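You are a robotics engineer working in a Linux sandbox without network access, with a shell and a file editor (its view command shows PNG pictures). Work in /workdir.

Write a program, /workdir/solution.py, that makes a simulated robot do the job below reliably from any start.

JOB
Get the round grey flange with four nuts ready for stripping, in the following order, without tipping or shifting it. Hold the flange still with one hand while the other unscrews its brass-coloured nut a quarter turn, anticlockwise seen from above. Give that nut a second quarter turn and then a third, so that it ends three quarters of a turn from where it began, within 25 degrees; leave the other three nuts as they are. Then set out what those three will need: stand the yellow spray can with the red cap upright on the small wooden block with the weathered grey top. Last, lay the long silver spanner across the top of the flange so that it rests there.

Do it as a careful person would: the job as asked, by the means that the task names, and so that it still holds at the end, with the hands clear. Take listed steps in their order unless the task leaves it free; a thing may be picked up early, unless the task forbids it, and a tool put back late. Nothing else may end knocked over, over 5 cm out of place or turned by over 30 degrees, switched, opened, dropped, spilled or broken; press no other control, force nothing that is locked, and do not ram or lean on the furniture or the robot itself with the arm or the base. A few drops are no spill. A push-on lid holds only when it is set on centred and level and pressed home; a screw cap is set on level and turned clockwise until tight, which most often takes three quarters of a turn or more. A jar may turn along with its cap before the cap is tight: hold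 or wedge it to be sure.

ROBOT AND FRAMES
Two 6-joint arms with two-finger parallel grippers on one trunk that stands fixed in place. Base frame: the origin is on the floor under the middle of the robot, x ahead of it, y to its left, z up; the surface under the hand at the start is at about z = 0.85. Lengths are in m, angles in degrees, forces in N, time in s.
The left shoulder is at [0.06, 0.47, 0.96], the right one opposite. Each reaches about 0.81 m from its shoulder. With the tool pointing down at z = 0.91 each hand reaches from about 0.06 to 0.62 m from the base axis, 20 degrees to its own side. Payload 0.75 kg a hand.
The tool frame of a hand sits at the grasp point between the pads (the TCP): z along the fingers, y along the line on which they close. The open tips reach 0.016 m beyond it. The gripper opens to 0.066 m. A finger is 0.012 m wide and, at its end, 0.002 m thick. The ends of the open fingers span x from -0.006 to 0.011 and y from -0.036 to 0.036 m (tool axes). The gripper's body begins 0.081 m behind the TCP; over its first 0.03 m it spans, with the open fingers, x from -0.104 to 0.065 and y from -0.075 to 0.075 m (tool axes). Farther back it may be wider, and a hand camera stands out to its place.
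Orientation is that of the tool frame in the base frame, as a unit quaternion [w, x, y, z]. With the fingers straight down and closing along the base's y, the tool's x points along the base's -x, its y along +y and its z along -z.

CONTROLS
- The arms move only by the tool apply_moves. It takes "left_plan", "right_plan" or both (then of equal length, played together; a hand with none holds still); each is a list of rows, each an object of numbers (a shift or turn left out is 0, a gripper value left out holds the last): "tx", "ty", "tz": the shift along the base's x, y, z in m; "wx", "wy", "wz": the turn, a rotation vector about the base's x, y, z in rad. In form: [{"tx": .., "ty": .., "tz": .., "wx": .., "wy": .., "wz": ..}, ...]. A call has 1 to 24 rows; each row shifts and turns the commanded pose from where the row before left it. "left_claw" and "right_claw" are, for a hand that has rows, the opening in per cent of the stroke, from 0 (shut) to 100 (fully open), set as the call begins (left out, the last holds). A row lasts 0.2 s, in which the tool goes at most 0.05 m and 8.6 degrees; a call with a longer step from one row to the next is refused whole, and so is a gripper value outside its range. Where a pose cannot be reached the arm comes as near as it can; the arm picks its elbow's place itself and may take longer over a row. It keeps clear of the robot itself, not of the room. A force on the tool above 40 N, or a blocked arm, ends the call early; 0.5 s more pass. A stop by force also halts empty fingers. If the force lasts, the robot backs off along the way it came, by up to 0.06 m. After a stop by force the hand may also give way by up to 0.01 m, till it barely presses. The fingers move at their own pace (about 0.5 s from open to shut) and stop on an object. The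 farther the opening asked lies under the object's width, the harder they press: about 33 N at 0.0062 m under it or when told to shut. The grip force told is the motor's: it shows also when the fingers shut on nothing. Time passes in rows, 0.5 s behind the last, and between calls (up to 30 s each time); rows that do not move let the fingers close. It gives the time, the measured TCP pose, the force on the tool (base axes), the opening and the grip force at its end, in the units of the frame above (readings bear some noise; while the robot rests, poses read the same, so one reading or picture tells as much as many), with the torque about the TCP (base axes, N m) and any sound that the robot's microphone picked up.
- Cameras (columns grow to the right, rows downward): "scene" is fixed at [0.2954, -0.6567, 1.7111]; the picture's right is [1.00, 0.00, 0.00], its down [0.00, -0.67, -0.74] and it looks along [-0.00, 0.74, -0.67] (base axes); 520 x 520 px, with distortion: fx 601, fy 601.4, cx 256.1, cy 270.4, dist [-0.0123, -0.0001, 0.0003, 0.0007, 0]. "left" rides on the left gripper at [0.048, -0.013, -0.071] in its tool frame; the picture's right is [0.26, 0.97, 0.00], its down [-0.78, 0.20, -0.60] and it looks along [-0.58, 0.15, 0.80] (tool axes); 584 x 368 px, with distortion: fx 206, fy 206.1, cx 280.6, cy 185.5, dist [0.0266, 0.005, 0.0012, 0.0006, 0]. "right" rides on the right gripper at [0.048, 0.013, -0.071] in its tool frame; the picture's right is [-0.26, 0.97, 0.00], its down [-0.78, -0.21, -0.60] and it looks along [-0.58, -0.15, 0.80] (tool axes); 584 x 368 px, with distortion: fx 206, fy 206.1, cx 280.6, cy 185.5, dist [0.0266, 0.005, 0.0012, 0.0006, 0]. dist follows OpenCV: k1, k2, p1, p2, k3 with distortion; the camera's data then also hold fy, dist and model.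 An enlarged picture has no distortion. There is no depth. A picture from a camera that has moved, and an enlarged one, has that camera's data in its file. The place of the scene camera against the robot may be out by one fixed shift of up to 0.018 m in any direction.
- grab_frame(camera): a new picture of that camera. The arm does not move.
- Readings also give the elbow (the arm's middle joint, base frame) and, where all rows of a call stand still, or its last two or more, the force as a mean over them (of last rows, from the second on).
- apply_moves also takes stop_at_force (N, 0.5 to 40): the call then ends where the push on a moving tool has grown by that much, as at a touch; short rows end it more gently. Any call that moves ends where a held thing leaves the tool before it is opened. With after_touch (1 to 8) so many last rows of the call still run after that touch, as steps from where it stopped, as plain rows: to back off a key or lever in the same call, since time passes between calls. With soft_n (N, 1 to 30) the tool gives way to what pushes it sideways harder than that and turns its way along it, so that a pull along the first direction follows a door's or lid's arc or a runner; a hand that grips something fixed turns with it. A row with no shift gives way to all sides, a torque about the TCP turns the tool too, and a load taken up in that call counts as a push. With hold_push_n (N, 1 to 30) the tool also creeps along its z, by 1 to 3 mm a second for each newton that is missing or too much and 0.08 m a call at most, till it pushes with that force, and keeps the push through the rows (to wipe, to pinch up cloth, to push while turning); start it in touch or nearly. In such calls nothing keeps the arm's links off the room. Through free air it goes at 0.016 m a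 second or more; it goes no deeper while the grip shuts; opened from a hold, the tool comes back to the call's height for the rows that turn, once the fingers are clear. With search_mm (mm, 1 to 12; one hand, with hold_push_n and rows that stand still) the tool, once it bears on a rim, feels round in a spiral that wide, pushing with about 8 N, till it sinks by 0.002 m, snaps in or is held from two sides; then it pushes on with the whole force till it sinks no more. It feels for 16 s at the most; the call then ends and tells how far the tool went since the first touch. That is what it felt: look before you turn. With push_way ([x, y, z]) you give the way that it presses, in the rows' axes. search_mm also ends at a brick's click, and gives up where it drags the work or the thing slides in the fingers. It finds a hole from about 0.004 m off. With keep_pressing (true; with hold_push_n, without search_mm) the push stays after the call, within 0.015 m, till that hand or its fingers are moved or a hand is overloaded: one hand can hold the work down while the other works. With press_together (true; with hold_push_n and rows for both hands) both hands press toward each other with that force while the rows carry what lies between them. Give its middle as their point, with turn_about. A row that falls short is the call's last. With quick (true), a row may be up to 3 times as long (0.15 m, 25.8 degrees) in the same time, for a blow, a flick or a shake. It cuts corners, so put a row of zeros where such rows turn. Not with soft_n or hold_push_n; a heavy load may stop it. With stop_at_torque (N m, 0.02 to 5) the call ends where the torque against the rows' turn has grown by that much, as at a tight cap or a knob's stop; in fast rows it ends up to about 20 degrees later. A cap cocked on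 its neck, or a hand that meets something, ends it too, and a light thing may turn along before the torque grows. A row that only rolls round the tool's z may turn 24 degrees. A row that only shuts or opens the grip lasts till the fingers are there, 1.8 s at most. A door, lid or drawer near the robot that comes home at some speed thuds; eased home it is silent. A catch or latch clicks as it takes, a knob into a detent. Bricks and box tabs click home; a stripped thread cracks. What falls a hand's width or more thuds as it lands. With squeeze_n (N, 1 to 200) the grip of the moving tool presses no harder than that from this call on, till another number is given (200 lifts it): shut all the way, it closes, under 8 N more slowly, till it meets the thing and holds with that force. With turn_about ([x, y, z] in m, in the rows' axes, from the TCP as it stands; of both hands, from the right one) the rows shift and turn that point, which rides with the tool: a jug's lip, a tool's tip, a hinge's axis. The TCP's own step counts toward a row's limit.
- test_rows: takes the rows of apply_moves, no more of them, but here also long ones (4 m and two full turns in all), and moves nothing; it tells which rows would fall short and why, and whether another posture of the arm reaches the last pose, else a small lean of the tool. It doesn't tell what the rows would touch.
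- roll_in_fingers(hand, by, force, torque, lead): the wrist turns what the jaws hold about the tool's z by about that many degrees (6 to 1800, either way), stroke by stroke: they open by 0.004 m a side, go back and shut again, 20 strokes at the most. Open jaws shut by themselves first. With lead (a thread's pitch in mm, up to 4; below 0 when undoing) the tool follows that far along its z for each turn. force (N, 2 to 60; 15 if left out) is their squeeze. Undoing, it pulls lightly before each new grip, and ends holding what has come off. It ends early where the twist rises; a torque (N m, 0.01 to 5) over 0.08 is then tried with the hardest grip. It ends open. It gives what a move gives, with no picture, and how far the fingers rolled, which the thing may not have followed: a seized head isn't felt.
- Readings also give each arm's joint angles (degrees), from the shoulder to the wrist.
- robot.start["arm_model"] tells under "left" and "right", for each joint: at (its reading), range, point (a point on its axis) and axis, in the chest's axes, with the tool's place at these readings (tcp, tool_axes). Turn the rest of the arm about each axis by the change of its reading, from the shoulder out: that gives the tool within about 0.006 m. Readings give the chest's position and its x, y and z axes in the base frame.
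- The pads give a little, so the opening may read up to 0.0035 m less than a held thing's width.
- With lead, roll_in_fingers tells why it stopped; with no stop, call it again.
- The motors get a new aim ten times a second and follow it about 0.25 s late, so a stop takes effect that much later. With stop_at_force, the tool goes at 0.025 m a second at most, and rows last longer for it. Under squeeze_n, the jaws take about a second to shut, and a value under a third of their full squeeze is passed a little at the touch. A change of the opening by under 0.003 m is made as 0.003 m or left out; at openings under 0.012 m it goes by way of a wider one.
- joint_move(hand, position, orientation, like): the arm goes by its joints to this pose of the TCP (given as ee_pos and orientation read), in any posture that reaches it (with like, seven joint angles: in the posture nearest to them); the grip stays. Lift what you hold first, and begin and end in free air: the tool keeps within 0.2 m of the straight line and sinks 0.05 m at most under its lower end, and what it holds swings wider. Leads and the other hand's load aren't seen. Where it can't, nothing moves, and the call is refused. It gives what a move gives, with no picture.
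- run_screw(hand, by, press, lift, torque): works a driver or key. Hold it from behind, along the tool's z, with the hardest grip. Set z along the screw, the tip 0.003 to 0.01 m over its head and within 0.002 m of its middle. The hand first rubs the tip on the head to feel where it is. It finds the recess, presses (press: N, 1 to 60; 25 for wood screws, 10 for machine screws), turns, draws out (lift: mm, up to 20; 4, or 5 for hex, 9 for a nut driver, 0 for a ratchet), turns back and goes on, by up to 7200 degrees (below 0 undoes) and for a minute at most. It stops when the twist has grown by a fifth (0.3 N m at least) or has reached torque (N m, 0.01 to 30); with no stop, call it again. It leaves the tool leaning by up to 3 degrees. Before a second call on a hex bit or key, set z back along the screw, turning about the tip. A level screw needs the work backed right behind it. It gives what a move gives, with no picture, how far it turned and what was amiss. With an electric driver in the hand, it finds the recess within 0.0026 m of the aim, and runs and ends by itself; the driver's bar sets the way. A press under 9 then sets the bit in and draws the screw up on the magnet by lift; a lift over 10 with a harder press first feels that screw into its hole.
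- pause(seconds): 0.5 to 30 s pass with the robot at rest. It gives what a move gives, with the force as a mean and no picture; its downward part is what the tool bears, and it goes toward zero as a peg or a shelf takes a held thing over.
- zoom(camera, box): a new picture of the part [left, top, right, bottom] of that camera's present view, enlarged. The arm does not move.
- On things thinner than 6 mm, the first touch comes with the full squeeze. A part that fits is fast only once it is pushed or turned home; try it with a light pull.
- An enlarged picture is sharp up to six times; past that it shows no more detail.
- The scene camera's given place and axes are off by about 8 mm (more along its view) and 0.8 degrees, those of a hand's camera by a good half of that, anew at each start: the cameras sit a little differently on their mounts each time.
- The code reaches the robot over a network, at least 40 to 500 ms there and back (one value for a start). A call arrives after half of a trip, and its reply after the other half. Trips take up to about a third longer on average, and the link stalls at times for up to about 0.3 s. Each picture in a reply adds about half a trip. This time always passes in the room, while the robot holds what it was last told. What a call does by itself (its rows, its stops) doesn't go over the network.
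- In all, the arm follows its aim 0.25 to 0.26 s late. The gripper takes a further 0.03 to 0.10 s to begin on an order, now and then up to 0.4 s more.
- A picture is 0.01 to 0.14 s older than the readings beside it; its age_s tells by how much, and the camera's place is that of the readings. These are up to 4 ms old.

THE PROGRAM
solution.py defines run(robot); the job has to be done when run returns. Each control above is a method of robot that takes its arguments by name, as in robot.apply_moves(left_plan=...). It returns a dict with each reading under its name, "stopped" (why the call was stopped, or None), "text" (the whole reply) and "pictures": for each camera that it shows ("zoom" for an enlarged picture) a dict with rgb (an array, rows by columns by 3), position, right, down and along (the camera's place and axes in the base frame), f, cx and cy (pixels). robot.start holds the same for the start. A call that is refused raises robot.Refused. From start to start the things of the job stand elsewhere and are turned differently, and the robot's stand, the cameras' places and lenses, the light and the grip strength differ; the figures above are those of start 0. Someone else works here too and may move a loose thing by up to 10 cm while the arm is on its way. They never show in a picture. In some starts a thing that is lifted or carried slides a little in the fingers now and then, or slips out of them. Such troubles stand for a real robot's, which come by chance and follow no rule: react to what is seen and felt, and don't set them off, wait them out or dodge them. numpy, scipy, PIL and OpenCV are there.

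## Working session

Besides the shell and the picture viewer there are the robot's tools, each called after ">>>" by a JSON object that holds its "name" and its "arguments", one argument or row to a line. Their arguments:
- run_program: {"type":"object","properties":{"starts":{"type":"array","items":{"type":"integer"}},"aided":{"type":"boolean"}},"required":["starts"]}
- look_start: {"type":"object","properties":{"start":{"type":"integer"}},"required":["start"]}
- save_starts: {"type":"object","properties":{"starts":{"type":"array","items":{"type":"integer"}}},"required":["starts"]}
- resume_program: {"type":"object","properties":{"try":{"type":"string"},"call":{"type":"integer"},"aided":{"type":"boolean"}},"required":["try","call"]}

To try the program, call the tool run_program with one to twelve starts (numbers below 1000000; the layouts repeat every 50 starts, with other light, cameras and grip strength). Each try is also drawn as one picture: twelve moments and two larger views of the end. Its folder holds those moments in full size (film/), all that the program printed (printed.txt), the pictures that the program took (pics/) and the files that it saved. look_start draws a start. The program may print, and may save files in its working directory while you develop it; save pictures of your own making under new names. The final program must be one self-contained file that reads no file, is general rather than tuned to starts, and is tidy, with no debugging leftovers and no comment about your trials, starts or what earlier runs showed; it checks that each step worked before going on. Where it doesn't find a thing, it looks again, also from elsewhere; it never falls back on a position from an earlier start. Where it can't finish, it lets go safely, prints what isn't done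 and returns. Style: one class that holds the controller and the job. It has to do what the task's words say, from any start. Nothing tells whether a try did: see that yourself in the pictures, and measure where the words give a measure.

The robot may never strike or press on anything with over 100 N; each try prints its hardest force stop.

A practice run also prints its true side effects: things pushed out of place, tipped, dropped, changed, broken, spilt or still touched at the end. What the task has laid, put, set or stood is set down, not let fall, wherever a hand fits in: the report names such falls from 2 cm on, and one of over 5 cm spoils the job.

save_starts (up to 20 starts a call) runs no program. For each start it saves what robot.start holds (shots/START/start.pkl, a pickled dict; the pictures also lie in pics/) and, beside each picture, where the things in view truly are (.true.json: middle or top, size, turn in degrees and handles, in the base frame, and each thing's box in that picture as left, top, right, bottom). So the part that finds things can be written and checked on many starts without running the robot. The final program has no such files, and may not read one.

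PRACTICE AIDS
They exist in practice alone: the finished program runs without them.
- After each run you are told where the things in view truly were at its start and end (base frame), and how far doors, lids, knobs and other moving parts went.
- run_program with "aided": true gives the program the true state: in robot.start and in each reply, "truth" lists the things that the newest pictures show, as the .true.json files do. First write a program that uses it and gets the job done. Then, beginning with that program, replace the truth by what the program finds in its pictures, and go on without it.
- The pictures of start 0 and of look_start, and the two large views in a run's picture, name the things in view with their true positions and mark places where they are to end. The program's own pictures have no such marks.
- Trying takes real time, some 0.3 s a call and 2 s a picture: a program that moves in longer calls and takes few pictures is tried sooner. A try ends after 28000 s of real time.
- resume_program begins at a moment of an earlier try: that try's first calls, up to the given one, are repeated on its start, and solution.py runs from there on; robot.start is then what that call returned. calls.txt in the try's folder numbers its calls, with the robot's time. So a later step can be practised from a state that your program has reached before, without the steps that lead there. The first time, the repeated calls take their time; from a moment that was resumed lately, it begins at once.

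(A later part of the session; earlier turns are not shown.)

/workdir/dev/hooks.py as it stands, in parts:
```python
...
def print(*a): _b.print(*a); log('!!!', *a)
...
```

```bash
cd /workdir && echo "full runs:"; grep -lE "^(Done|Not done)" runs/*/printed.txt | wc -l; echo "can slips:"; grep -c "can is not between" runs/*/printed.txt | grep -v ":0" ; echo "spanner slips:"; grep -c "spanner is not between" runs/*/printed.txt | grep -v ":0" | tr '\n' ' ' | sed 's/runs\///g; s/\/printed.txt//g'; echo; echo "cannot find can:"; grep -l "cannot find the can" runs/*/printed.txt; sed -n 140,335p solution.py
```

```text
full runs:
123
can slips:
runs/014_start0/printed.txt:1
runs/016_start6/printed.txt:4
runs/019_start15/printed.txt:1
runs/021_start19/printed.txt:1
runs/051_start1500/printed.txt:1
spanner slips:
016_start11:1 022_start31:1 022_start32:1 026_start59:8 027_start59:4 030_start57:1 030_start70:1 035_start42:1 043_start313:1 044_start48:1 045_start593:1 047_start1188:2 051_start1316:2 051_start1409:1 
cannot find can:
runs/011_start1/printed.txt
runs/051_start1500/printed.txt
# -------------------------------------------------------------------- vision

# What the inside of an edge has against its outside, as weights on: lighter,
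# darker, bluer, yellower, redder, greener. A clear edge scores 1 or more.
LIGHTER = np.array([9.0, 0, 0, 0, 0, 0])
DARKER = np.array([0, 5.0, 0, 0, 0, 0])
GREYER = np.array([0, 0, 11.0, 0, 0, 0])
YELLOWER = np.array([0, 0, 0, 5.0, 0, 0])
REDDER = np.array([0, 0, 0, 0, 5.0, 0])
GREENER = np.array([0, 0, 0, 0, 0, 5.0])


def project(view, points):
    """Pixels at which points show; those behind the camera land far outside."""
    d = np.asarray(points, float) - view["position"]
    depth = d @ view["along"]
    x, y = (np.clip(d @ view[a] / np.maximum(depth, 1e-4), -4, 4) for a in ("right", "down"))
    k1, k2, p1, p2, k3 = view.get("dist", np.zeros(5))
    r2 = x * x + y * y
    gain = 1 + r2 * (k1 + r2 * (k2 + r2 * k3))
    gain = np.maximum(gain, 0.7)
    u = x * gain + 2 * p1 * x * y + p2 * (r2 + 2 * x * x)
    v = y * gain + p1 * (r2 + 2 * y * y) + 2 * p2 * x * y
    pixels = np.stack([view["f"] * u + view["cx"], view.get("fy", view["f"]) * v + view["cy"]], -1)
    return np.where(depth[..., None] > 1e-4, pixels, -1e4)


def sample(image, pixels):
    """Image values at an array of pixels; 0 outside the image."""
    count = pixels.size // 2
    table = np.resize(pixels.astype(np.float32), (count // 256 + 1, 256, 2))
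    values = cv2.remap(image, table, None, cv2.INTER_LINEAR)
    return values.reshape(-1, *image.shape[2:])[:count].reshape(pixels.shape[:-1] + image.shape[2:])


def ramp(value, low, high):
    return np.clip((value - low) / (high - low), 0, 1)


def colour_maps(rgb):
    """Lightness, blueness and redness of each pixel."""
    r, g, b = np.moveaxis(rgb, -1, 0)
    return np.stack([(r + g + b) / 765, (b - r) / (b + r + 20), (r - g) / (r + g + 20)], -1)


def bench_colours(picture, rgb):
    """Colours of the bare wood that shows where the bench is."""
    x, y = np.meshgrid(np.arange(0.25, 0.75, 0.005), np.arange(-0.7, 0.7, 0.005))
    seen = sample(rgb, project(picture, np.dstack([x, y, np.full_like(x, BENCH_Z)]))).reshape(-1, 3)
    light, blue, red = colour_maps(seen).T
    return seen[(light > 0.35) & (blue < -0.06) & (blue > -0.45) & (red < 0.25)]


def restored(rgb, wood):
    """The picture with its burnt-out channels raised to what the hue of the shaded wood gives for the bench."""
    shaded = wood[np.abs(wood.max(axis=1) - 240) < 9]
    if len(shaded) < 30:
        return rgb
    hue = np.percentile(shaded / shaded[:, 2:], 65, axis=0).astype(np.float32)
    unburnt = hue * np.minimum((rgb / hue).max(axis=2, keepdims=True), np.median(wood[:, 2]))
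    return rgb + ramp(rgb, 247, 253) * np.maximum(unburnt - rgb, 0)


def make_view(picture):
    """A picture with its colour maps, a mask that is 1 where nothing hides it, and the bench's colour."""
    rgb = cv2.GaussianBlur(picture["rgb"].astype(np.float32), (0, 0), 0.7)
    rgb = restored(rgb, bench_colours(picture, rgb))
    wood = colour_maps(bench_colours(picture, rgb))
    return dict(picture, maps=colour_maps(rgb), clear=np.ones_like(rgb[..., 0]),
                wood=np.median(wood, axis=0) if len(wood) > 120 else np.array([0.8, -0.18, 0.07]))


def masked(view, hulls, margin):
    """The view without what lies behind these convex hulls, or within a margin of them (degrees)."""
    clear = np.ones_like(view["clear"])
    for hull in hulls:
        ahead = hull[(hull - view["position"]) @ view["along"] > 0.004]
        if len(ahead) > 2:
            pixels = project(dict(view, dist=np.zeros(5)), ahead)
            cv2.fillConvexPoly(clear, cv2.convexHull(pixels.astype(np.int32)), 0)
    size = 2 * int(np.radians(margin) * view["f"]) + 1
    return dict(view, clear=view["clear"] * cv2.erode(clear, np.ones((size, size))))


def surface_classes(maps, wood):
    """How well each pixel matches the surfaces that matter, from 0 to 1."""
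    light, blue, red = maps[..., 0] / wood[0], maps[..., 1] - wood[1], maps[..., 2] - wood[2]
    plain = ramp(blue, 0.45, 0.35) * ramp(np.abs(red + 0.05), 0.16, 0.10)
    return dict(
        wood=ramp(blue, 0.08, 0.03) * ramp(blue, -0.22, -0.14) * ramp(light, 0.35, 0.5) * ramp(red, 0.2, 0.12),
        flange=plain * ramp(blue, 0.11, 0.17) * ramp(light, 0.3, 0.42) * ramp(light, 0.98, 0.86),
        block=(plain * ramp(blue, 0.01, 0.05) * ramp(blue, 0.20, 0.15)
               * ramp(light, 0.42, 0.55) * ramp(light, 1.04, 0.96)),
        beam=plain * ramp(blue + light - 1, 0.04, 0.12) * ramp(light, 0.98, 1.04),
        spanner=plain * ramp(blue, 0.04, 0.13) * ramp(light, 0.35, 0.5),
        red=ramp(red, 0.15, 0.25) * ramp(maps[..., 1], -0.15, -0.25) * ramp(light, 0.1, 0.2),
        yellow=ramp(blue, -0.18, -0.32) * ramp(red, 0.14, 0.07) * ramp(light, 0.15, 0.3))


def surfaces_at(view, points):
    """The surface classes that show at points, 0 where they are hidden, and which of the points show."""
    pixels = project(view, points)
    clear = sample(view["clear"], pixels) > 0.99
    classes = surface_classes(sample(view["maps"], pixels), view["wood"])
    return {surface: match * clear for surface, match in classes.items()}, clear


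def templates(name, u, v):
    """(surface, region, weight) triples that describe a flat-topped thing from above."""
    def box(length, width):
        return (np.abs(u) < length / 2) & (np.abs(v) < width / 2)

    r = np.hypot(u, v)
    if name == "flange":
        return [("flange", (r > BORE_R + 0.003) & (r < FLANGE_R - 0.003), 1.0),
                ("flange", (r > FLANGE_R + 0.01) & (r < FLANGE_R + 0.04), -0.8),
                ("flange", r < BORE_R - 0.005, -0.15)]
    if name == "spanner":
        beside = (np.abs(u) < 0.09) & (np.abs(np.abs(v) - 0.022) < 0.006)
        beyond = (np.abs(np.abs(u) - 0.165) < 0.02) & (np.abs(v) < 0.008)
        return [("spanner", box(0.24, 0.010), 1.0), ("spanner", beside & (v > 0), -0.6),
                ("spanner", beside & (v < 0), -0.6), ("spanner", beyond, -0.5)]
    length, width, _ = BLOCK if name == "block" else BEAM
    return [(name, box(length - 0.006, width - 0.006), 1.0),
            (name, box(length + 0.05, width + 0.05) & ~box(length + 0.01, width + 0.01), -0.9)]


# A thing is sought only ahead of the robot and within reach of the hand that has to do with it.
WORKED_BY = dict(flange="left", spanner="left", block="right", beam="right")


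def peaks(points, scores, apart, count):
    """Indices of the best scores whose points lie this far apart."""
    found, scores = [], scores.copy()
    while len(found) < count and scores.max(initial=0) > 0.15:
        found.append(scores.argmax())
        scores[np.linalg.norm(points - points[found[-1]], axis=1) < apart] = -1
    return found


def search_flat(view, name, near, reach):
    """The likeliest places of a flat-topped thing that stands level with a point, within reach: [(pose, score)]."""
    step = 0.003 if name == "spanner" else 0.004
    half = int(dict(flange=0.12, block=0.12, spanner=0.19, beam=0.25)[name] / step)
    span = int(reach / step) + half
    x, y = np.meshgrid(*[np.arange(-span, span + 1) * step] * 2)
    feet = near + np.dstack([x, y, np.zeros_like(x)])
    classes, clear = surfaces_at(view, feet + TOP[name] * UP)

    def mean_over(surface, region, least):
        kernel = (region / region.sum()).astype(np.float32)
        total, seen = (cv2.filter2D(a.astype(np.float32), -1, kernel, borderType=cv2.BORDER_CONSTANT)
                       for a in (classes[surface], clear))
        return total / np.maximum(seen, least)

    u, v = np.meshgrid(*[np.arange(-half, half + 1) * step] * 2)
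    yaws = np.arange(0.0, 180.0, dict(flange=180, block=9, spanner=3, beam=4)[name])
    scores = np.array([sum(weight * mean_over(surface, region, 0.5 if weight > 0 else 0.3)
                           for surface, region, weight in templates(name, c * u + s * v, c * v - s * u))
                       for c, s, _ in map(bearing, yaws)])
    ahead, aside, _ = np.moveaxis(feet - SHOULDER[WORKED_BY[name]], -1, 0)
    inside = (np.hypot(x, y) <= reach) & (ahead > 0.1) & (np.hypot(ahead, aside) < ARM_REACH)
    feet, best, yaw = feet[inside], scores.max(axis=0)[inside], yaws[scores.argmax(axis=0)][inside]
    count, flips = (10, (0, 180)) if name == "spanner" else (5, (0,))
    return [((feet[k], turn(UP, yaw[k] + flip)), best[k]) for k in peaks(feet, best, 0.04, count) for flip in flips]


# Spots on and beside the can: whether red or yellow, the weight, and the place toward the eye, aside and up.
CAN_SPOTS = np.array(
    [(red, 1, *(radius * bearing(angle)[:2]), height) for red, radius, heights in [
        (1, CAP_R, (0.197, 0.213, 0.229)), (1, CAN_R, (0.037, 0.050, 0.178)),
        (0, CAN_R, (0.012, 0.024, 0.063, 0.115, 0.165))]
     for height in heights for angle in (-55, 0, 55)]
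    + [(height > 0.18, -1, 0, side * (CAN_R + 0.006), height)
       for side in (1, -1) for height in (0.08, 0.14, 0.20, 0.22)]
    + [(1, -1, -CAP_R, aside, CAN_H + 0.008) for aside in (-0.01, 0.01)])


def search_can(view, near, reach, slant):
    """The likeliest places of the upright can, about level with a point and within reach: [(pose, score)]."""
    across, heights = np.arange(-reach, reach, 0.004), 0.004 * np.arange(-int(2 * slant - 1), int(2 * slant))
    x, y, z = np.meshgrid(across, across, heights)
    feet = near + np.stack([x, y, z], -1)[np.hypot(x, y) <= reach]
    if reach > 0.1:
        classes = surfaces_at(view, feet[:, None] + np.outer(CAN_H / 2 + np.array([0, 0.03, 0.09]), UP))[0]
        feet = feet[(classes["yellow"] + classes["red"]).max(axis=1) > 0.3]
    red, weights, places = CAN_SPOTS[:, 0] > 0, CAN_SPOTS[:, 1], CAN_SPOTS[:, 2:]
    aside = np.cross(UP, view["position"] - feet)
    aside /= np.linalg.norm(aside, axis=1, keepdims=True)
    axes = np.stack([np.cross(aside, UP), aside, np.broadcast_to(UP, aside.shape)], axis=1)
    classes, clear = surfaces_at(view, feet[:, None] + places @ axes)
    shown = np.maximum(clear[:, weights > 0].sum(axis=1), 18)
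    scores = np.where(red, classes["red"], classes["yellow"]) @ weights / shown
    return [((feet[k], np.eye(3)), scores[k]) for k in peaks(feet, scores, 0.012, 8)]
```

```bash
cd /workdir && md5sum solution.py && wc -l solution.py src/*.py && ls && ls -t | head -5 && python3 -c "import ast;ast.parse(open('solution.py').read());print('parses')" && grep -n -E "open\(|pickle|truth|np\.load|imread|imwrite" solution.py | head
```

```text
49910d6748642baee81160d65168388b  solution.py
  1743 solution.py
    40 src/a_head.py
    97 src/b_geom.py
   495 src/c_vision.py
   172 src/d_body.py
   207 src/e_plan.py
   732 src/f_job.py
  3486 total
dev
pics
runs
shots
solution.py
src
start0
runs
dev
solution.py
shots
pics
parses
```

```bash
cd /workdir && cat src/f_job.py
```

```text
# ------------------------------------------------------ the controller and job

ROW_KEYS = ("tx", "ty", "tz", "wx", "wy", "wz")
STILL = np.zeros(6)
OTHER = dict(left="right", right="left")
THINGS = ("flange", "can", "block", "spanner", "beam")
ATTEMPTS, HOLD_FORCE, TOUCH_FORCE, LONGEST_STROKE, CAN_HOVER = 8, 6, 3, 33.0, 0.032
HELD_GAPS, RELEASE_GAP = dict(can=(0.046, 0.059), spanner=(0.009, 0.018)), dict(can=FULL_GAP, spanner=0.032)

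# What a hand holds: the thing, its pose in the tool frame, and its pose before it was taken.
Load = namedtuple("Load", "name pose source")


def require(condition, trouble):
    if not condition:
        raise RuntimeError(trouble)


def in_steps(change, length):
    """A shift and a rotation vector split into equal steps that are short enough for rows."""
    count = int(max(np.linalg.norm(change[:3]) / length, np.degrees(np.linalg.norm(change[3:])) / 6.5)) + 1
    return [change / count] * count


class FlangeJob:
    """Drives the robot through the job. A step that goes wrong raises RuntimeError and is begun afresh."""

    def __init__(self, robot):
        self.robot, self.state = robot, robot.start
        self.start_poses = {hand: self.reading(hand) for hand in HANDS}
        self.aimed_axes = {hand: self.reading(hand)[1] for hand in HANDS}
        self.skew = {hand: np.eye(3) for hand in HANDS}
        self.rise = {hand: 0.0 for hand in HANDS}
        self.flange_seen = {}
        self.camera_error = {camera: np.zeros(3) for camera in (*HANDS, "scene")}
        self.load = {hand: None for hand in HANDS}
        self.layout, self.overviews = {}, []
        self.fallen, self.failed_holds, self.failed_ways, self.missed_grips = set(), [], [], []
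        self.pressing, self.pressed_at = False, None
        self.turned, self.corner, self.unseen_stroke = 0.0, None, 0.0

    # Readings and their corrections

    def reading(self, hand):
        axes = Rotation.from_quat(np.roll(self.state[hand + "_orientation"], -1)).as_matrix()
        return np.array(self.state[hand + "_ee_pos"]), axes

    def skew_at(self, hand, position):
        """The turn from the hand's read axes to its true ones; it goes round with the arm."""
        frame = turn(UP, azimuth(hand, position))
        return frame @ self.skew[hand] @ frame.T

    def as_read(self, hand, pose):
        return pose[0] - self.rise[hand] * UP, self.skew_at(hand, pose[0]).T @ pose[1]

    def as_read_at_flange(self, hand, pose):
        """The same where the layout agrees with the other arm: each finds the flange in a place of its own."""
        return self.as_read(hand, shifted(pose, self.flange_seen[hand][0] - self.layout["flange"][0]))

    def pose(self, hand):
        position, axes = self.reading(hand)
        return position + self.rise[hand] * UP, self.skew_at(hand, position) @ axes

    def opening(self, hand):
        return self.state[hand + "_finger_gap"]

    def level(self, hand, seen, yaw=None):
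        """Correct the hand's readings so that the flange it saw stands on the bench, with this yaw if given."""
        tcp = self.pose(hand)[0]
        fix = Rotation.from_rotvec(swing_between(seen[1][:, 2], UP)).as_matrix()
        if yaw is not None:
            fix = turn(UP, yaw - heading(fix @ seen[1][:, 0])) @ fix
        frame = turn(UP, azimuth(hand, tcp))
        origin = tcp + fix @ (seen[0] - tcp)
        self.skew[hand] = frame.T @ fix @ frame @ self.skew[hand]
        self.rise[hand] += BENCH_Z - origin[2]
        self.flange_seen[hand] = on_bench(origin[0], origin[1], heading(fix @ seen[1][:, 0]))
        return self.flange_seen[hand]

    def shift_layout(self, shift):
        self.layout = {name: shifted(pose, shift) for name, pose in self.layout.items()}
        self.overviews = [dict(view, position=view["position"] + shift) for view in self.overviews]
        self.camera_error["scene"] += shift

    # Moving

    def send(self, hand, steps, **options):
        """Run steps (a shift and a rotation vector each) as rows. Tells whether the robot stopped short."""
        for first in range(0, len(steps), 24):
            batch = steps[first:first + 24]
            for step in batch:
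                self.aimed_axes[hand] = Rotation.from_rotvec(step[3:]).as_matrix() @ self.aimed_axes[hand]
            rows = [dict(zip(ROW_KEYS, step.tolist())) for step in batch]
            self.state = self.robot.apply_moves(**{hand + "_plan": rows}, **options)
            stopped = bool(self.state["stopped"]) or "out of reach" in self.state["text"]
            if stopped:
                self.aimed_axes[hand] = self.reading(hand)[1]
            if self.state["stopped"]:  # that also ends the other hand's push, and it aims at where it has sagged to
                self.pressing, self.aimed_axes[OTHER[hand]] = False, self.reading(OTHER[hand])[1]
            self.check_load(hand)
            if stopped:
                return True
        return False

    def follow(self, hand, poses, stride):
        """Move from where the hand is through poses; the rows get shorter near full stretch."""
        steps, last = [], (self.reading(hand)[0], self.aimed_axes[hand])
        for pose in poses:
            target = self.as_read(hand, pose)
            change = np.r_[target[0] - last[0], rotvec(target[1] @ last[1].T)]
            steps += in_steps(change, min(stride, max(0.008, 0.4 * reach_slack(hand, target))))
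            last = target
        return self.send(hand, steps + [STILL])

    def settle(self, hand, pose, level=0.002, upright=0.004, tries=10):
        """Close in on a pose nearby, from above where it lies lower. Tells whether the soft joints got there."""
        gain, before, resisted, play = 1.0, 0.0, 0.0, 0.04
        for attempt in range(tries + 1):
            error = pose[0] - self.pose(hand)[0]
            askew = np.degrees(np.linalg.norm(rotvec(self.as_read(hand, pose)[1] @ self.aimed_axes[hand].T)))
            there = np.hypot(*error[:2]) < level and abs(error[2]) < upright and askew < 1.5
            bearing_down = error[2] < 0 and self.state[hand + "_force"][2] > 20
            if there or attempt == tries or resisted > play or bearing_down:
                return there
            bounced = error[2] * before < 0 and abs(error[2]) > upright
            gain, before = (0.3 * gain if bounced else min(2 * gain, 1.0)), error[2]
            rise = gain * (error[2] + 0.35 * max(-error[2] - upright, 0))
            self.follow(hand, [shifted(pose, (rise - error[2]) * UP)], 0.012)
            sunk = pose[0][2] - error[2] - self.pose(hand)[0][2]
            resisted = resisted - rise if sunk < 0.002 < -rise else 0.0
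            play = 0.04 if rise > 0 else 0.012 if sunk > 0.002 else play  # the joints stick only on turning back

    def lift(self, hand, by, way=UP):
        """Draw the hand away by most of this distance. It aims straight up until the sticking joints follow."""
        start = self.pose(hand)
        for _ in range(7):
            moved = self.pose(hand)[0] - start[0]
            if moved @ way > 0.7 * by:
                break
            shift = by * way if moved[2] > 0.002 or way is UP else 0.018 * UP
            self.follow(hand, [within_reach(hand, shifted(start, shift), 0.006)], 0.012)

    def travel(self, hand, pose, lowest=0.0):
        """Go to a pose in free air, over the things that are in the way."""
        load = self.load[hand]
        room = dict(without(self.layout, load and load.name), hand=self.pose(OTHER[hand]))
        points = load and place(load.pose, LOAD_POINTS[load.name])
        stride, stops = 0.02 if load else 0.035, 0.0
        while self.follow(hand, route(room, hand, self.pose(hand), pose, self.opening(hand), points, lowest), stride):
            stretched = reach_slack(hand, self.reading(hand)) < 0.025  # there the joints' friction reads as a force
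            stride, stops = 0.012, stops + (0.2 if stretched else 1)
            require(stops < 3, f"the {hand} arm was stopped on its way")

    def park(self, hand):
        pose = SHOULDER[hand] + 0.26 * bearing(-20) + 0.20 * UP, tool_axes(-20, 80)
        if np.linalg.norm(pose[0] - self.pose(hand)[0]) > 0.05:
            self.travel(hand, pose)

    def grip(self, hand, gap):
        """Set the fingers' opening. Tells whether a stop halted them."""
        return self.send(hand, [STILL], **{hand + "_claw": 100 * gap / FULL_GAP})

    def roll(self, hand, degrees):
        """Turn the wrist alone, anticlockwise seen from behind the hand."""
        self.send(hand, in_steps(np.r_[0, 0, 0, -np.radians(degrees) * self.aimed_axes[hand][:, 2]], 1) + [STILL])

    def push_down(self, hand, force, inward=0.0, **options):
        """Sink until the hand bears on something with this force, slanting toward the shoulder if asked."""
        way = -UP - inward * bearing(azimuth(hand, self.pose(hand)[0]))
        for _ in range(6):
            before = self.pose(hand)[0][2]
            self.send(hand, [STILL] * 14, hold_push_n=force, push_way=(way / np.linalg.norm(way)).tolist(), **options)
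            if before - self.pose(hand)[0][2] < 0.002:
                break

    # Looking

    def view(self, camera):
        return self.view_of(camera, self.robot.grab_frame(camera=camera)["pictures"][camera])

    def placed(self, camera, picture, taken_at=None):
        """A picture with its camera's place corrected, and carried along if the hand has moved since."""
        if camera == "scene":
            return dict(picture, position=picture["position"] + self.camera_error[camera])
        then, now = taken_at or self.reading(camera), self.pose(camera)
        position = place(now, local(then, picture["position"]) + self.camera_error[camera])
        axes = {axis: now[1] @ then[1].T @ picture[axis] for axis in ("right", "down", "along")}
        return dict(picture, position=position, **axes)

    def view_of(self, camera, picture):
        """A picture without what the fingers hide in it, or for the scene camera the arms."""
        hulls = {hand: arm_hulls(hand, self.pose(hand), self.opening(hand)) for hand in HANDS}
        hiding = hulls["left"] + hulls["right"] if camera == "scene" else hulls[camera][:2]
        return masked(make_view(self.placed(camera, picture)), hiding, 0.2 if camera == "scene" else 0.7)

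    def close_up(self, camera, point, radius):
        """An enlarged picture of what lies within a radius of a point."""
        whole = self.placed(camera, self.robot.start["pictures"][camera], self.start_poses.get(camera))
        height, width = whole["rgb"].shape[:2]
        depth = max((point - whole["position"]) @ whole["along"], 0.03)
        half = np.clip(radius * whole["f"] / depth, 16, height / 2)
        u, v = np.clip(project(whole, point), half, [width - half, height - half])
        box = [int(u - half), int(v - half), int(u + half), int(v + half)]
        return self.view_of(camera, self.robot.zoom(camera=camera, box=box)["pictures"]["zoom"])

    def calibrate(self, hand, view):
        """Find the camera's true place on the hand from where the open fingers show."""
        pose, gap = self.pose(hand), self.opening(hand)
        bare = dict(view, clear=np.ones_like(view["clear"]))
        guesses = [shifted(pose, pose[1] @ [x, y, 0]) for x, y in product((-0.004, 0.004), repeat=2)]
        seen, support = fit_any(bare, lambda eye: fingers_outline(gap), guesses, [0.006] * 3 + [0.02] * 3, 0.005)
        if support > 0.7:
            self.camera_error[hand] = self.camera_error[hand] - local(pose, seen[0])
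        return support > 0.7

    def look_from(self, hand, point, back, height, pitch):
        """Bring a hand's camera to bear on a point of the bench."""
        yaw = azimuth(hand, point)
        back = min(back, level_distance(point, SHOULDER[hand]) - 0.2)
        pose = on_bench(*point[:2])[0] - back * bearing(yaw) + height * UP, tool_axes(yaw, pitch)
        while hand_clearance(self.layout, hand, within_reach(hand, pose, 0.04), FULL_GAP) < 0.04 and pose[0][2] < 1.2:
            pose = shifted(pose, 0.02 * UP)
        self.travel(hand, within_reach(hand, pose, 0.04))

    def survey(self, *names):
        """Find things in the scene camera's picture. Returns the names of those that don't show."""
        view, missing = self.view("scene"), []
        for name in names:
            seen = seek(view, self.layout, name, (0.45, 0.0), 0.62, 0.8)
            if seen is None:
                missing.append(name)
                continue
            if name == "flange":
                near = self.close_up("scene", place(seen, [0, 0, 0.02]), 0.11)
                seen = fit(near, flange_outline, seen, [0.03, 0.03, 0.03, 0.8, 0.8, 0.01], 0.003)[0]
                seen = face_brass(near, seen)[0]
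                seen = through_nut(seen, fit_nut(near, seen))
                self.camera_error["scene"][2] += BENCH_Z - seen[0][2]
                view = dict(view, position=view["position"] + (BENCH_Z - seen[0][2]) * UP)
            self.layout[name] = at_rest(name, seen)
        self.overviews.append(view)
        return missing

    def find(self, *names):
        """Find things with the scene camera, else with the arms out of its way, else from the hands."""
        missing = self.survey(*names)
        if missing:
            for hand in HANDS:
                self.park(hand)
            self.scout(*self.survey(*missing))

    def scout(self, *missing):
        """Search the bench for things with the hands' cameras."""
        for hand, y in (("left", 0.35), ("left", 0.05), ("right", -0.35), ("right", -0.05)):
            if missing:
                self.look_from(hand, np.array([0.45, y]), 0.15, 0.30, 70)
                missing = [name for name in missing if not self.sight(hand, name, (0.45, y), 0.35)]
                self.park(hand)
        require(set(missing) <= {"beam"}, f"cannot find the {' or the '.join(missing)}")

    def sight(self, camera, name, near=None, reach=0.14):
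        """Look for a thing near a point, or near its last place, and enter it in the layout. Tells whether it shows."""
        near = self.layout[name][0] if near is None else near
        view = self.close_up(camera, near + TOP[name] / 2 * UP, 0.18) if camera == "scene" else self.view(camera)
        seen = seek(view, self.layout, name, near, reach, 0.8 if camera == "scene" else 2)
        if seen is not None:
            self.layout[name] = at_rest(name, face_brass(view, seen)[0] if name == "flange" else seen)
        return seen is not None

    def sight_flange(self, hand, slant):
        """The flange and its brass nut as a hand sees them, near where the layout has them."""
        view, known = self.view(hand), self.layout["flange"]
        seen = locate_flange(view, known, 0.09, slant)
        require(seen is not None, "the flange is not where it was")
        faced, clearness = face_brass(view, seen)
        if clearness < 0.3:
            faced = seen[0], seen[1] @ turn(UP, yaw_of(known) - yaw_of(seen))
        require(abs(wrap(yaw_of(faced) - yaw_of(known))) < 20, "the flange has been turned")
< truncated lines 281-423 >
        try:
            self.hold_flange(hold)
            self.unscrew(hold)
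        except RuntimeError:
            self.failed_holds.append(hold)
            raise

    def unscrew(self, hold):
        """Give the nut its three quarter turns while the right hand holds the flange."""
        self.grip("left", NUT_GAP)
        above = backed(nut_pose(self.layout["flange"], hold.yaw + STROKE_ROOM / 3, hold.lean), 0.10)
        self.travel("left", within_reach("left", above))
        self.check_nut_from_above()
        for goal in (90, 180, 270):
            for _ in range(12):
                if self.turned > goal - 4:
                    break
                slipped = np.linalg.norm(self.pose("right")[0] - self.pressed_at[0])
                require(slipped < 0.008, "the right hand has lost its hold")
                self.stroke(hold, goal - self.turned)
            require(abs(self.turned - goal) < 12 or goal < min(self.turned, 270), "the nut does not follow the fingers")
        self.rise_off_nut()
        self.settle("left", within_reach("left", above), 0.01, 0.02, 3)
        self.check_nut_from_above()
        require(abs(self.turned - 270) < 15, "the nut is not at three quarters of a turn")

    # Carrying

    def take(self, hand, name, pose):
        """Shut the fingers on a thing that has this pose."""
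        if self.grip(hand, 0.0):  # the stop has eased the push that jammed the fingers on the bench
            self.grip(hand, 0.0)
        self.load[hand] = Load(name, relative(self.pose(hand), pose), pose)
        self.check_load(hand)

    def check_load(self, hand):
        """What the fingers have lost has to be taken and set down anew, wherever it fell."""
        load = self.load[hand]
        if load and not HELD_GAPS[load.name][0] < self.opening(hand) < HELD_GAPS[load.name][1]:
            self.fallen.add(load.name)
            self.let_go(hand)
            raise RuntimeError(f"the {load.name} is not between the fingers")

    def carried(self, hand):
        return compose(self.pose(hand), self.load[hand].pose)

    def bringing(self, hand, pose):
        """The hand's pose that gives what it holds this pose."""
        return compose(pose, inverse(self.load[hand].pose))

    def let_go(self, hand):
        """Open the fingers and draw them clear."""
        name = self.load[hand].name
        self.layout[name] = at_rest(name, self.carried(hand))
        self.load[hand] = None
        self.grip(hand, RELEASE_GAP[name])
        self.lift(hand, 0.09, -self.pose(hand)[1][:, 2])

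    def put_down(self, hand):
        """Lower what the hand holds until it is borne, and let go."""
        self.push_down(hand, TOUCH_FORCE)
        self.fallen.discard(self.load[hand].name)
        self.let_go(hand)

    def put_back(self, hand):
        """Return what the hand holds to where it came from."""
        above = self.bringing(hand, shifted(self.load[hand].source, 0.025 * UP))
        self.lift(hand, 0.03)
        self.travel(hand, above)
        self.settle(hand, above, 0.004, 0.01, 3)
        self.put_down(hand)

    # The can

    def look_at_can(self):
        self.look_from("right", self.layout["can"][0], 0.09, self.layout["can"][0][2] - BENCH_Z + 0.30, 70)
        require(self.sight("right", "can"), "the can is not where it was")

    def pick_can(self, destination):
        """Take the can by its cap, steeply but so that the arm reaches the destination too."""
        self.grip("right", FULL_GAP)
        self.look_at_can()
        feet = self.layout["can"][0], destination + 0.03 * UP
        pitch = next((pitch for pitch in (55, 45, 35)
                      if all(reach_slack("right", cap_pose(foot, pitch)) > 0.085 for foot in feet)), 25)
        self.travel("right", backed(cap_pose(feet[0], pitch), 0.085))
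        self.settle("right", backed(cap_pose(feet[0], pitch), 0.07), 0.004, 0.008, 4)
        seen = locate_can(self.view("right"), self.layout["can"], 0.03, 2)
        require(seen is not None, "the can is not before the fingers")
        foot = place(seen, [0, 0, CAP_GRIP_Z]) - CAP_GRIP_Z * UP
        for back in (0.05, 0.0):
            there = self.settle("right", backed(cap_pose(foot, pitch), back), 0.003, 0.006, 6)
        require(there, "the right hand does not get round the can's cap")
        self.take("right", "can", (foot, turn(UP, azimuth("right", foot))))

    def carry_can(self, foot):
        """Lift the can and bring its foot over a point, upright."""
        pose = self.bringing("right", (foot + CAN_HOVER * UP, turn(UP, azimuth("right", foot))))
        require(reach_slack("right", pose) > 0.01, "the can's place is out of reach")
        self.lift("right", max(pose[0][2] - self.pose("right")[0][2], 0.001))
        self.travel("right", pose)
        self.settle("right", pose, 0.008, 0.012, 3)

    def bare_spot(self, spots):
        """The first of these spots where the right hand's camera shows bare bench."""
        for aim in spots[::len(spots) // 4 + 1]:
            self.look_from("right", aim, 0.09, 0.30, 70)
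            self.overviews.append(self.view("right"))
            for spot in spots:
                if bareness(self.layout, self.overviews, spot + CAN_FOOTING).mean() > 0.92:
                    return spot
        raise RuntimeError("there is no place to set the can aside")

    def set_can_aside(self, spots):
        spot = self.bare_spot(spots)
        self.pick_can(spot)
        self.carry_can(spot)
        self.put_down("right")
        self.look_at_can()

    def sight_can_over_block(self, touching):
        """The carried can as the scene camera sees it, and the level way from its foot to the middle of the block.

        That camera is poor at depth, so the can is slid along the line of sight to the height that it must have.
        """
        hanging = shifted((self.pose("right")[0], np.eye(3)), -CAP_GRIP_Z * UP)
        view = self.close_up("scene", hanging[0] + 0.08 * UP, 0.17)
        can = locate_can(view, hanging, 0.05, 3)
        require(can is not None, "the carried can does not show")
        self.layout["can"] = can
        block = seek(view, self.layout, "block", self.layout["block"][0], 0.14, 0.8)
        require(block is not None, "the block does not show")
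        self.layout["block"], top = at_rest("block", block), block[0] + BLOCK[2] * UP
        borne = touching and -0.018 < hanging[0][2] - top[2] < 0.036  # the can may have slid down in the fingers
        height = top[2] + CAN_R * np.sin(np.radians(tilt_of(can))) if borne else hanging[0][2]
        ray = can[0] - view["position"]
        can = shifted(can, ray * (height - can[0][2]) / ray[2])
        return can, (top - can[0]) * [1, 1, 0], borne

    def can_is_set(self):
        self.find("can", "block")
        self.sight("scene", "can")
        along, across, height = np.abs(local(self.layout["block"], self.layout["can"][0]))
        return along < 0.04 and across < 0.018 and height > 0.02 and "can" not in self.fallen

    def stand_can(self):
        if self.can_is_set():
            return
        self.pick_can(self.layout["block"][0] + BLOCK[2] * UP)
        self.carry_can(self.layout["block"][0] + BLOCK[2] * UP)
        allowance = np.zeros(3)  # for how the can strays while it is lowered
        for attempt in range(6):
            can, way, _ = self.sight_can_over_block(False)
            if np.linalg.norm(way) > 0.035:
                self.carry_can(self.carried("right")[0] * [1, 1, 0] + way + (BENCH_Z + BLOCK[2]) * UP)
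                continue
            righting = swing_between(can[1][:, 2], UP)
            shift = way + allowance + np.cross(righting, CAP_GRIP_Z * can[1][:, 2])
            self.send("right", in_steps(np.r_[shift, righting], 0.008) + [STILL])
            self.push_down("right", TOUCH_FORCE)
            can, way, borne = self.sight_can_over_block(True)
            along, across, _ = way @ self.layout["block"][1]
            centred = np.hypot(along / 2.5, across) < 0.007 + 0.0012 * attempt
            if borne and centred and tilt_of(can) < 3.5 + 0.3 * attempt:
                break
            allowance += 0.8 * way * borne
            self.lift("right", CAN_HOVER)
        else:
            raise RuntimeError("the can does not get onto the block")
        self.put_down("right")
        self.withdraw()
        require(self.can_is_set(), "the can is not on the block")

    # The spanner

    def look_at_spanner(self):
        def shows():
            self.look_from("left", self.layout["spanner"][0], 0.06, 0.20, 80)
            return self.sight("left", "spanner")

        self.grip("left", FULL_GAP)
        if not shows():
            self.scout("spanner")
            require(shows(), "the spanner is not where it was")

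    def pick_spanner(self, grip):
        """Take the spanner with the hand at this pose in its frame."""
        def target(height):
            return shifted(compose(self.layout["spanner"], grip), height * UP)

        self.travel("left", within_reach("left", target(0.10)))
        for height in (0.09, 0.04):
            self.settle("left", within_reach("left", target(height)), 0.004, 0.01, 3)
            seen, support = refit_spanner(self.view("left"), self.layout["spanner"])
            require(support > 0.66, "the spanner is not under the fingers")
            self.layout["spanner"] = at_rest("spanner", seen)
        self.grip("left", SPANNER_GAP)
        self.settle("left", target(0.015), 0.003, 0.007, 5)
        if self.layout["spanner"][0][2] > BENCH_Z:
            self.settle("left", target(0), 0.003, 0.004, 5)
        else:
            self.push_down("left", TOUCH_FORCE)
        try:
            require(self.pose("left")[0][2] - target(0)[0][2] < 0.022, "the fingers do not get down beside the spanner")
            self.take("left", "spanner", compose(self.pose("left"), inverse(grip)))
        except RuntimeError:
            self.missed_grips.append(target(0)[0])
            raise

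    def drag_spanner_free(self):
        """Take the spanner near one end and slide it away from what it lies against."""
        grip, shift = plan_drag(self.layout, self.overviews + [self.view("left")], self.missed_grips)
        self.pick_spanner(grip)
        self.lift("left", 0.008)
        self.follow("left", [shifted(self.pose("left"), shift)], 0.008)
        self.put_down("left")
        self.look_at_spanner()

    def spanner_on_flange(self):
        along, across, _ = np.abs(local(self.layout["spanner"], self.layout["flange"][0] + FLANGE_H * UP))
        return along < 0.04 and across < 0.022 and abs(self.layout["spanner"][0][2] - BENCH_Z - FLANGE_H) < 0.016

    def spanner_lies_level(self):
        """Measure the spanner's slope against the flange's top, in one enlarged picture from the hand."""
        view = self.close_up("left", self.layout["spanner"][0], 0.16)
        flange = locate_flange(view, self.layout["flange"], 0.03, 2)
        spread = [0.01, 0.01, 0.01, LEANING, LEANING, 3]
        seen, support, _ = fit(view, spanner_outline, self.layout["spanner"], spread, 0.005)
        return flange is None or support < 0.35 or abs(slope_of(relative(flange, seen))) < 4.5

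    def lay_spanner(self):
        self.overviews = []
        self.find("flange", "spanner")
        self.look_from("left", self.layout["flange"][0], 0.07, 0.28, 78)
        if self.level_on_flange("left", 0.06):
            self.overviews.append(self.view("left"))
        self.look_at_spanner()
        if self.spanner_on_flange() and "spanner" not in self.fallen and self.spanner_lies_level():
            return
        grip, across = plan_spanner(self.layout, self.overviews, self.missed_grips, self.failed_ways)
        if hemmed_in(self.layout, grip, self.missed_grips):
            self.drag_spanner_free()
            grip, across = plan_spanner(self.layout, self.overviews, self.missed_grips, self.failed_ways)

        def target(height):
            return shifted(compose(compose(self.layout["flange"], across), grip), height * UP)

        self.pick_spanner(grip)
        self.lift("left", 0.05)
        self.travel("left", within_reach("left", target(0.055)), BENCH_Z + 0.10)
        require(self.level_on_flange("left"), "the flange is not under the spanner")
        self.settle("left", target(0.035), 0.005, 0.012, 2)
        self.settle("left", target(0.015), 0.003, 0.007, 5)
        self.push_down("left", TOUCH_FORCE)
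        if self.pose("left")[0][2] - target(0)[0][2] > 0.009 + 0.005 * len(self.failed_ways):
            self.failed_ways.append(yaw_of(across))
            raise RuntimeError("the spanner does not come down onto the flange")
        self.put_down("left")
        self.look_at_spanner()
        require(self.spanner_on_flange(), "the spanner is not across the flange")
        if not self.spanner_lies_level():
            self.fallen.add("spanner")
            self.failed_ways.append(yaw_of(across))
            raise RuntimeError("the spanner does not lie level on the flange")

    # The job

    def withdraw(self):
        """Put back what is held, free the fingers and park both hands."""
        for hand in HANDS:
            if self.load[hand]:
                self.put_back(hand)
            if hand == "left" and self.opening(hand) < NUT_GAP - 0.005:
                self.grip(hand, NUT_GAP)
            pose = self.pose(hand)
            if pose[0][2] < BENCH_Z + 0.11 or hand_clearance(self.layout, hand, pose, self.opening(hand)) < 0.02:
                self.lift(hand, *((0.08, -pose[1][:, 2]) if hand == "left" else (0.04, UP)))
            self.park(hand)
            if self.opening(hand) < FULL_GAP - 0.003:
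                self.grip(hand, FULL_GAP)

    def attempt(self, step):
        """Run a step, afresh after each trouble, until it has worked. Tells whether it did."""
        for count in range(ATTEMPTS):
            try:
                if count:
                    self.withdraw()
                step()
                return True
            except (RuntimeError, self.robot.Refused) as trouble:
                print(f"Trouble: {trouble}.")
        return False

    def run(self):
        for hand in HANDS:
            self.calibrate(hand, self.view_of(hand, self.robot.start["pictures"][hand]))
        steps = [(self.turn_nut, "turning the brass nut"), (self.stand_can, "standing the can on the block"),
                 (self.lay_spanner, "laying the spanner across the flange")]
        for index, (step, _) in enumerate(steps):
            done, clear = self.attempt(step), self.attempt(self.withdraw)
            if not (done and clear):
                undone = [what for _, what in steps[index + done:]] + ([] if clear else ["drawing the hands clear"])
                print(f"Not done: {', '.join(undone)}.")
                return
        print(f"Done: the nut is turned by {self.turned:.0f} degrees, the can and the spanner are set out.")


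def run(robot):
    FlangeJob(robot).run()
```

```bash
cd /workdir && ls -t runs | head -14; echo; for s in 1238 1252 1316 1385 1409 1446 1500 1576 1644 1698; do for d in runs/*_start$s; do echo "== $d: $(ls $d | tr '\n' ' ')"; cat $d/printed.txt | cut -c1-200; done; done
```

```text
051_start1385
051_start1576
051_start1409
051_start1500
051_start1316
051_start1446
051_start1252
051_start1698
051_start1238
051_start1644
050_start585
050_start514
050_start757
050_start1029

== runs/051_start1238: calls.txt film film.png pics printed.txt solution.py 
Done: the nut is turned by 271 degrees, the can and the spanner are set out.
== runs/051_start1252: calls.txt film film.png pics printed.txt solution.py 
Done: the nut is turned by 276 degrees, the can and the spanner are set out.
== runs/051_start1316: calls.txt film film.png pics printed.txt solution.py 
Trouble: the spanner is not between the fingers.
Trouble: the spanner is not between the fingers.
Done: the nut is turned by 273 degrees, the can and the spanner are set out.
== runs/051_start1385: calls.txt film film.png pics printed.txt solution.py 
Trouble: the right hand missed the flange.
Trouble: the right hand missed the flange.
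Done: the nut is turned by 271 degrees, the can and the spanner are set out.
== runs/051_start1409: calls.txt film film.png pics printed.txt solution.py 
Trouble: the spanner is not under the fingers.
Trouble: the spanner is not between the fingers.
Done: the nut is turned by 271 degrees, the can and the spanner are set out.
== runs/051_start1446: calls.txt film film.png pics printed.txt solution.py 
Done: the nut is turned by 274 degrees, the can and the spanner are set out.
== runs/051_start1500: calls.txt film film.png pics printed.txt solution.py 
Trouble: the can is not between the fingers.
Trouble: cannot find the can.
Trouble: cannot find the can.
Trouble: cannot find the can.
Trouble: cannot find the can.
Trouble: cannot find the can.
Trouble: cannot find the can.
Trouble: cannot find the can.
Not done: turning the brass nut, standing the can on the block, laying the spanner across the flange.
== runs/051_start1576: calls.txt film film.png pics printed.txt solution.py 
Done: the nut is turned by 269 degrees, the can and the spanner are set out.
== runs/051_start1644: calls.txt film film.png pics printed.txt solution.py 
Done: the nut is turned by 269 degrees, the can and the spanner are set out.
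== runs/051_start1698: calls.txt film film.png pics printed.txt solution.py 
Done: the nut is turned by 272 degrees, the can and the spanner are set out.
```

```bash
cd /workdir && sed -n 278,426p src/f_job.py
```

```text
        if clearness < 0.3:
            faced = seen[0], seen[1] @ turn(UP, yaw_of(known) - yaw_of(seen))
        require(abs(wrap(yaw_of(faced) - yaw_of(known))) < 20, "the flange has been turned")
        nut = fit_nut(self.close_up(hand, place(faced, [BOLT_R, 0, BRASS_TOP]), 0.03), faced)
        return through_nut(faced, nut), nut

    def take_bearings(self, hand):
        """Bring a hand's readings and the layout into agreement by a look at the flange."""
        known = self.layout["flange"]
        shift = self.level(hand, self.sight_flange(hand, 4)[0], yaw_of(known))[0] - known[0]
        self.shift_layout(shift)
        require(np.linalg.norm(shift) < 0.055, "the cameras disagree on where the flange is")

    def level_on_flange(self, hand, reach=0.03):
        """The same without the yaw, for where little of the flange may show. Tells whether it did."""
        known = self.layout["flange"]
        seen = locate_flange(self.view(hand), known, reach, 2)
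        if seen is not None:
            self.shift_layout(self.level(hand, seen)[0] - known[0])
        return seen is not None

    # The nut

    def plan_hands(self):
        """Plan both hands' places on the flange; the can is set aside if it leaves the right arm no way."""
        def room_by_can(hold):
            pressing = compose(self.layout["flange"], hold.pose)
            return hand_clearance(dict(can=self.layout["can"]), "right", pressing, hold.gap)

        free = plan_hold(without(self.layout, "can"), self.as_read_at_flange, self.failed_holds)
        if room_by_can(free) < 0.05:
            self.look_at_can()
        if room_by_can(free) > 0.025:
            return free
        cramped = plan_hold(self.layout, self.as_read_at_flange, self.failed_holds)
        if cramped.cost < free.cost + 0.3 and room_by_can(cramped) > 0.022:
            return cramped
        self.set_can_aside(spots_aside(self.layout, free))
        return free

    def hold_flange(self, hold):
        """Press the right hand's fingertips on the flange."""
        def target(height):
            return shifted(compose(self.layout["flange"], hold.pose), height * UP)

        self.grip("right", hold.gap)
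        self.travel("right", within_reach("right", target(0.065), 0.008))
        self.settle("right", target(0.05), 0.004, 0.008, 4)
        require(self.level_on_flange("right"), "the flange is not under the right hand")
        if hold.cost > 0.6:
            hold = plan_hold(self.layout, self.as_read_at_flange, self.failed_holds, like=hold)
        self.settle("right", target(0.025), 0.004, 0.008, 4)
        self.level_on_flange("right")
        self.settle("right", target(0.012), 0.002, 0.007, 6)
        self.press_flange(target(0))

    def press_flange(self, pose):
        """Bear down on the flange with the right hand at this pose, more lightly where the arm is at full stretch."""
        def short(depth):
            return max(0.003 - reach_slack("right", self.as_read("right", shifted(pose, -depth * UP))), 0)

        force, depth = (TOUCH_FORCE, PRESS_DEPTH / 2) if short(PRESS_DEPTH) else (HOLD_FORCE, PRESS_DEPTH)
        inward = short(depth) / (depth + self.pose("right")[0][2] - pose[0][2])
        self.push_down("right", force, inward, keep_pressing=True)
        tips = local(self.layout["flange"], place(self.pose("right"), finger_tips(self.opening("right"))))
        x, y, z = tips[tips[:, 2].argmin()]
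        on_top = abs(z - FLANGE_H) < 0.006 and np.hypot(x, y) < FLANGE_R + 0.005
        require(on_top and level_distance(self.pose("right")[0], pose[0]) < 0.015, "the right hand missed the flange")
        self.pressing, self.pressed_at = True, (self.pose("right")[0], pose[1])

    def press_again(self):
        pose = self.pose("right")[0], self.pressed_at[1]
        self.follow("right", [pose], 0.012)
        self.press_flange(pose)

    def count_turn(self, nut):
        """Add up the nut's turn from where its corners point; they repeat every 60 degrees."""
        pose, support = nut
        require(support > 0.55, "the brass nut does not show clearly")
        corner = yaw_of(pose) - yaw_of(self.layout["flange"])
        if self.corner is not None:
            self.turned += self.unseen_stroke / 2 + wrap(corner - self.corner - self.unseen_stroke / 2, 60)
        self.corner, self.unseen_stroke = corner, 0.0

    def check_nut_from_above(self):
        seen, (nut, support) = self.sight_flange("left", 2)
        self.layout["flange"] = self.level("left", seen, yaw_of(self.layout["flange"]))
        self.count_turn((compose(self.layout["flange"], relative(seen, nut)), support))

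    def check_nut_between_fingers(self):
        """Measure the nut from close by. Tells whether it showed well enough."""
        flange = self.layout["flange"]
        nut, support = fit_nut(self.close_up("left", place(flange, [BOLT_R, 0, BRASS_TOP]), 0.025), flange)
        if support > 0.7:
            self.layout["flange"] = shifted(flange, (nut[0] - place(flange, [BOLT_R, 0, 0])) * [1, 1, 0])
            self.count_turn((nut, support))
        return support > 0.7

    def stroke(self, hold, most):
        """Take the nut by two flats and turn it by at most this much, within the wrist's free sector."""
        def flats():
            return hold.yaw + (self.corner + yaw_of(self.layout["flange"]) - hold.yaw + 3) % 60 - 3

        def at_nut(yaw):
            return nut_pose(self.layout["flange"], yaw, hold.lean)

        now, yaw = self.pose("left"), flats()
        if np.linalg.norm(now[0] - at_nut(yaw)[0]) > 0.012 or abs(wrap(yaw_of(now) - yaw_of(at_nut(yaw)))) > 10:
            self.rise_off_nut()
            self.settle("left", backed(at_nut(yaw), NUT_HOVER), 0.004, 0.008, 4)
            self.check_nut_from_above()
            yaw += wrap(flats() - yaw, 60)
            self.settle("left", backed(at_nut(yaw), NUT_HOVER - 0.008), 0.003, 0.009, 4)
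            if not self.settle("left", at_nut(yaw), 0.002, 0.0033):
                return self.rise_off_nut()
            self.check_nut_between_fingers()
        if not self.settle("left", at_nut(yaw), 0.0025, 0.0033):
            return self.rise_off_nut()
        if not self.pressing:
            self.press_again()
        self.grip("left", 0.0)
        if self.pressing and abs(self.opening("left") - NUT_FLATS) < 0.0035:
            self.unseen_stroke = min(most, LONGEST_STROKE, hold.yaw + STROKE_ROOM - 3 - yaw)
            self.roll("left", self.unseen_stroke)
        self.grip("left", NUT_GAP)
        if not self.check_nut_between_fingers():
            self.rise_off_nut()
            self.check_nut_from_above()

    def rise_off_nut(self):
        now = self.pose("left")
        missing = BENCH_Z + STUD_TOP + TIP_Z + 0.014 - now[0][2]
        if missing > 0:
            self.lift("left", missing + 0.003, -now[1][:, 2])

    def turn_nut(self):
        self.find(*THINGS)
        self.park("right")
        self.look_from("left", self.layout["flange"][0], 0.07, 0.17, 78)
        self.survey(*THINGS)
        self.take_bearings("left")
        self.park("left")
        self.look_from("right", self.layout["flange"][0], 0.13, 0.17, 60)
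        self.take_bearings("right")
        self.survey("can", "block")
        hold = self.plan_hands()
        try:
            self.hold_flange(hold)
            self.unscrew(hold)
```

```bash
cd /workdir && for s in 1238 1252 1316 1385 1409 1446 1500 1576 1644 1698; do d=runs/051_start$s; echo "$s same file: $(cmp -s $d/solution.py solution.py && echo yes || echo no); calls $(wc -l < $d/calls.txt); lines naming a stop: $(grep -c -i 'stopp' $d/calls.txt)"; done; echo; head -5 runs/051_start1252/calls.txt | cut -c1-260; echo ...; grep -n -i -B3 -A3 'stopp' runs/051_start1252/calls.txt | cut -c1-300 | head -40; echo; sed -n 28,38p runs/051_start1500/calls.txt | cut -c1-260
```

```text
1238 same file: yes; calls 216; lines naming a stop: 0
1252 same file: yes; calls 212; lines naming a stop: 0
1316 same file: yes; calls 272; lines naming a stop: 0
1385 same file: yes; calls 373; lines naming a stop: 0
1409 same file: yes; calls 258; lines naming a stop: 0
1446 same file: yes; calls 226; lines naming a stop: 0
1500 same file: yes; calls 136; lines naming a stop: 0
1576 same file: yes; calls 237; lines naming a stop: 0
1644 same file: yes; calls 198; lines naming a stop: 0
1698 same file: yes; calls 189; lines naming a stop: 0

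1 0.3 s grab_frame
2 0.9 s zoom
3 12.5 s apply_moves
4 16.0 s apply_moves
5 16.4 s grab_frame
...

28 123.0 s apply_moves
29 124.6 s apply_moves
30 125.7 s apply_moves
31 127.2 s apply_moves
32 129.2 s apply_moves
33 130.2 s apply_moves
34 132.4 s apply_moves
35 133.7 s apply_moves
36 134.9 s apply_moves
37 137.1 s apply_moves
38 142.4 s apply_moves
```

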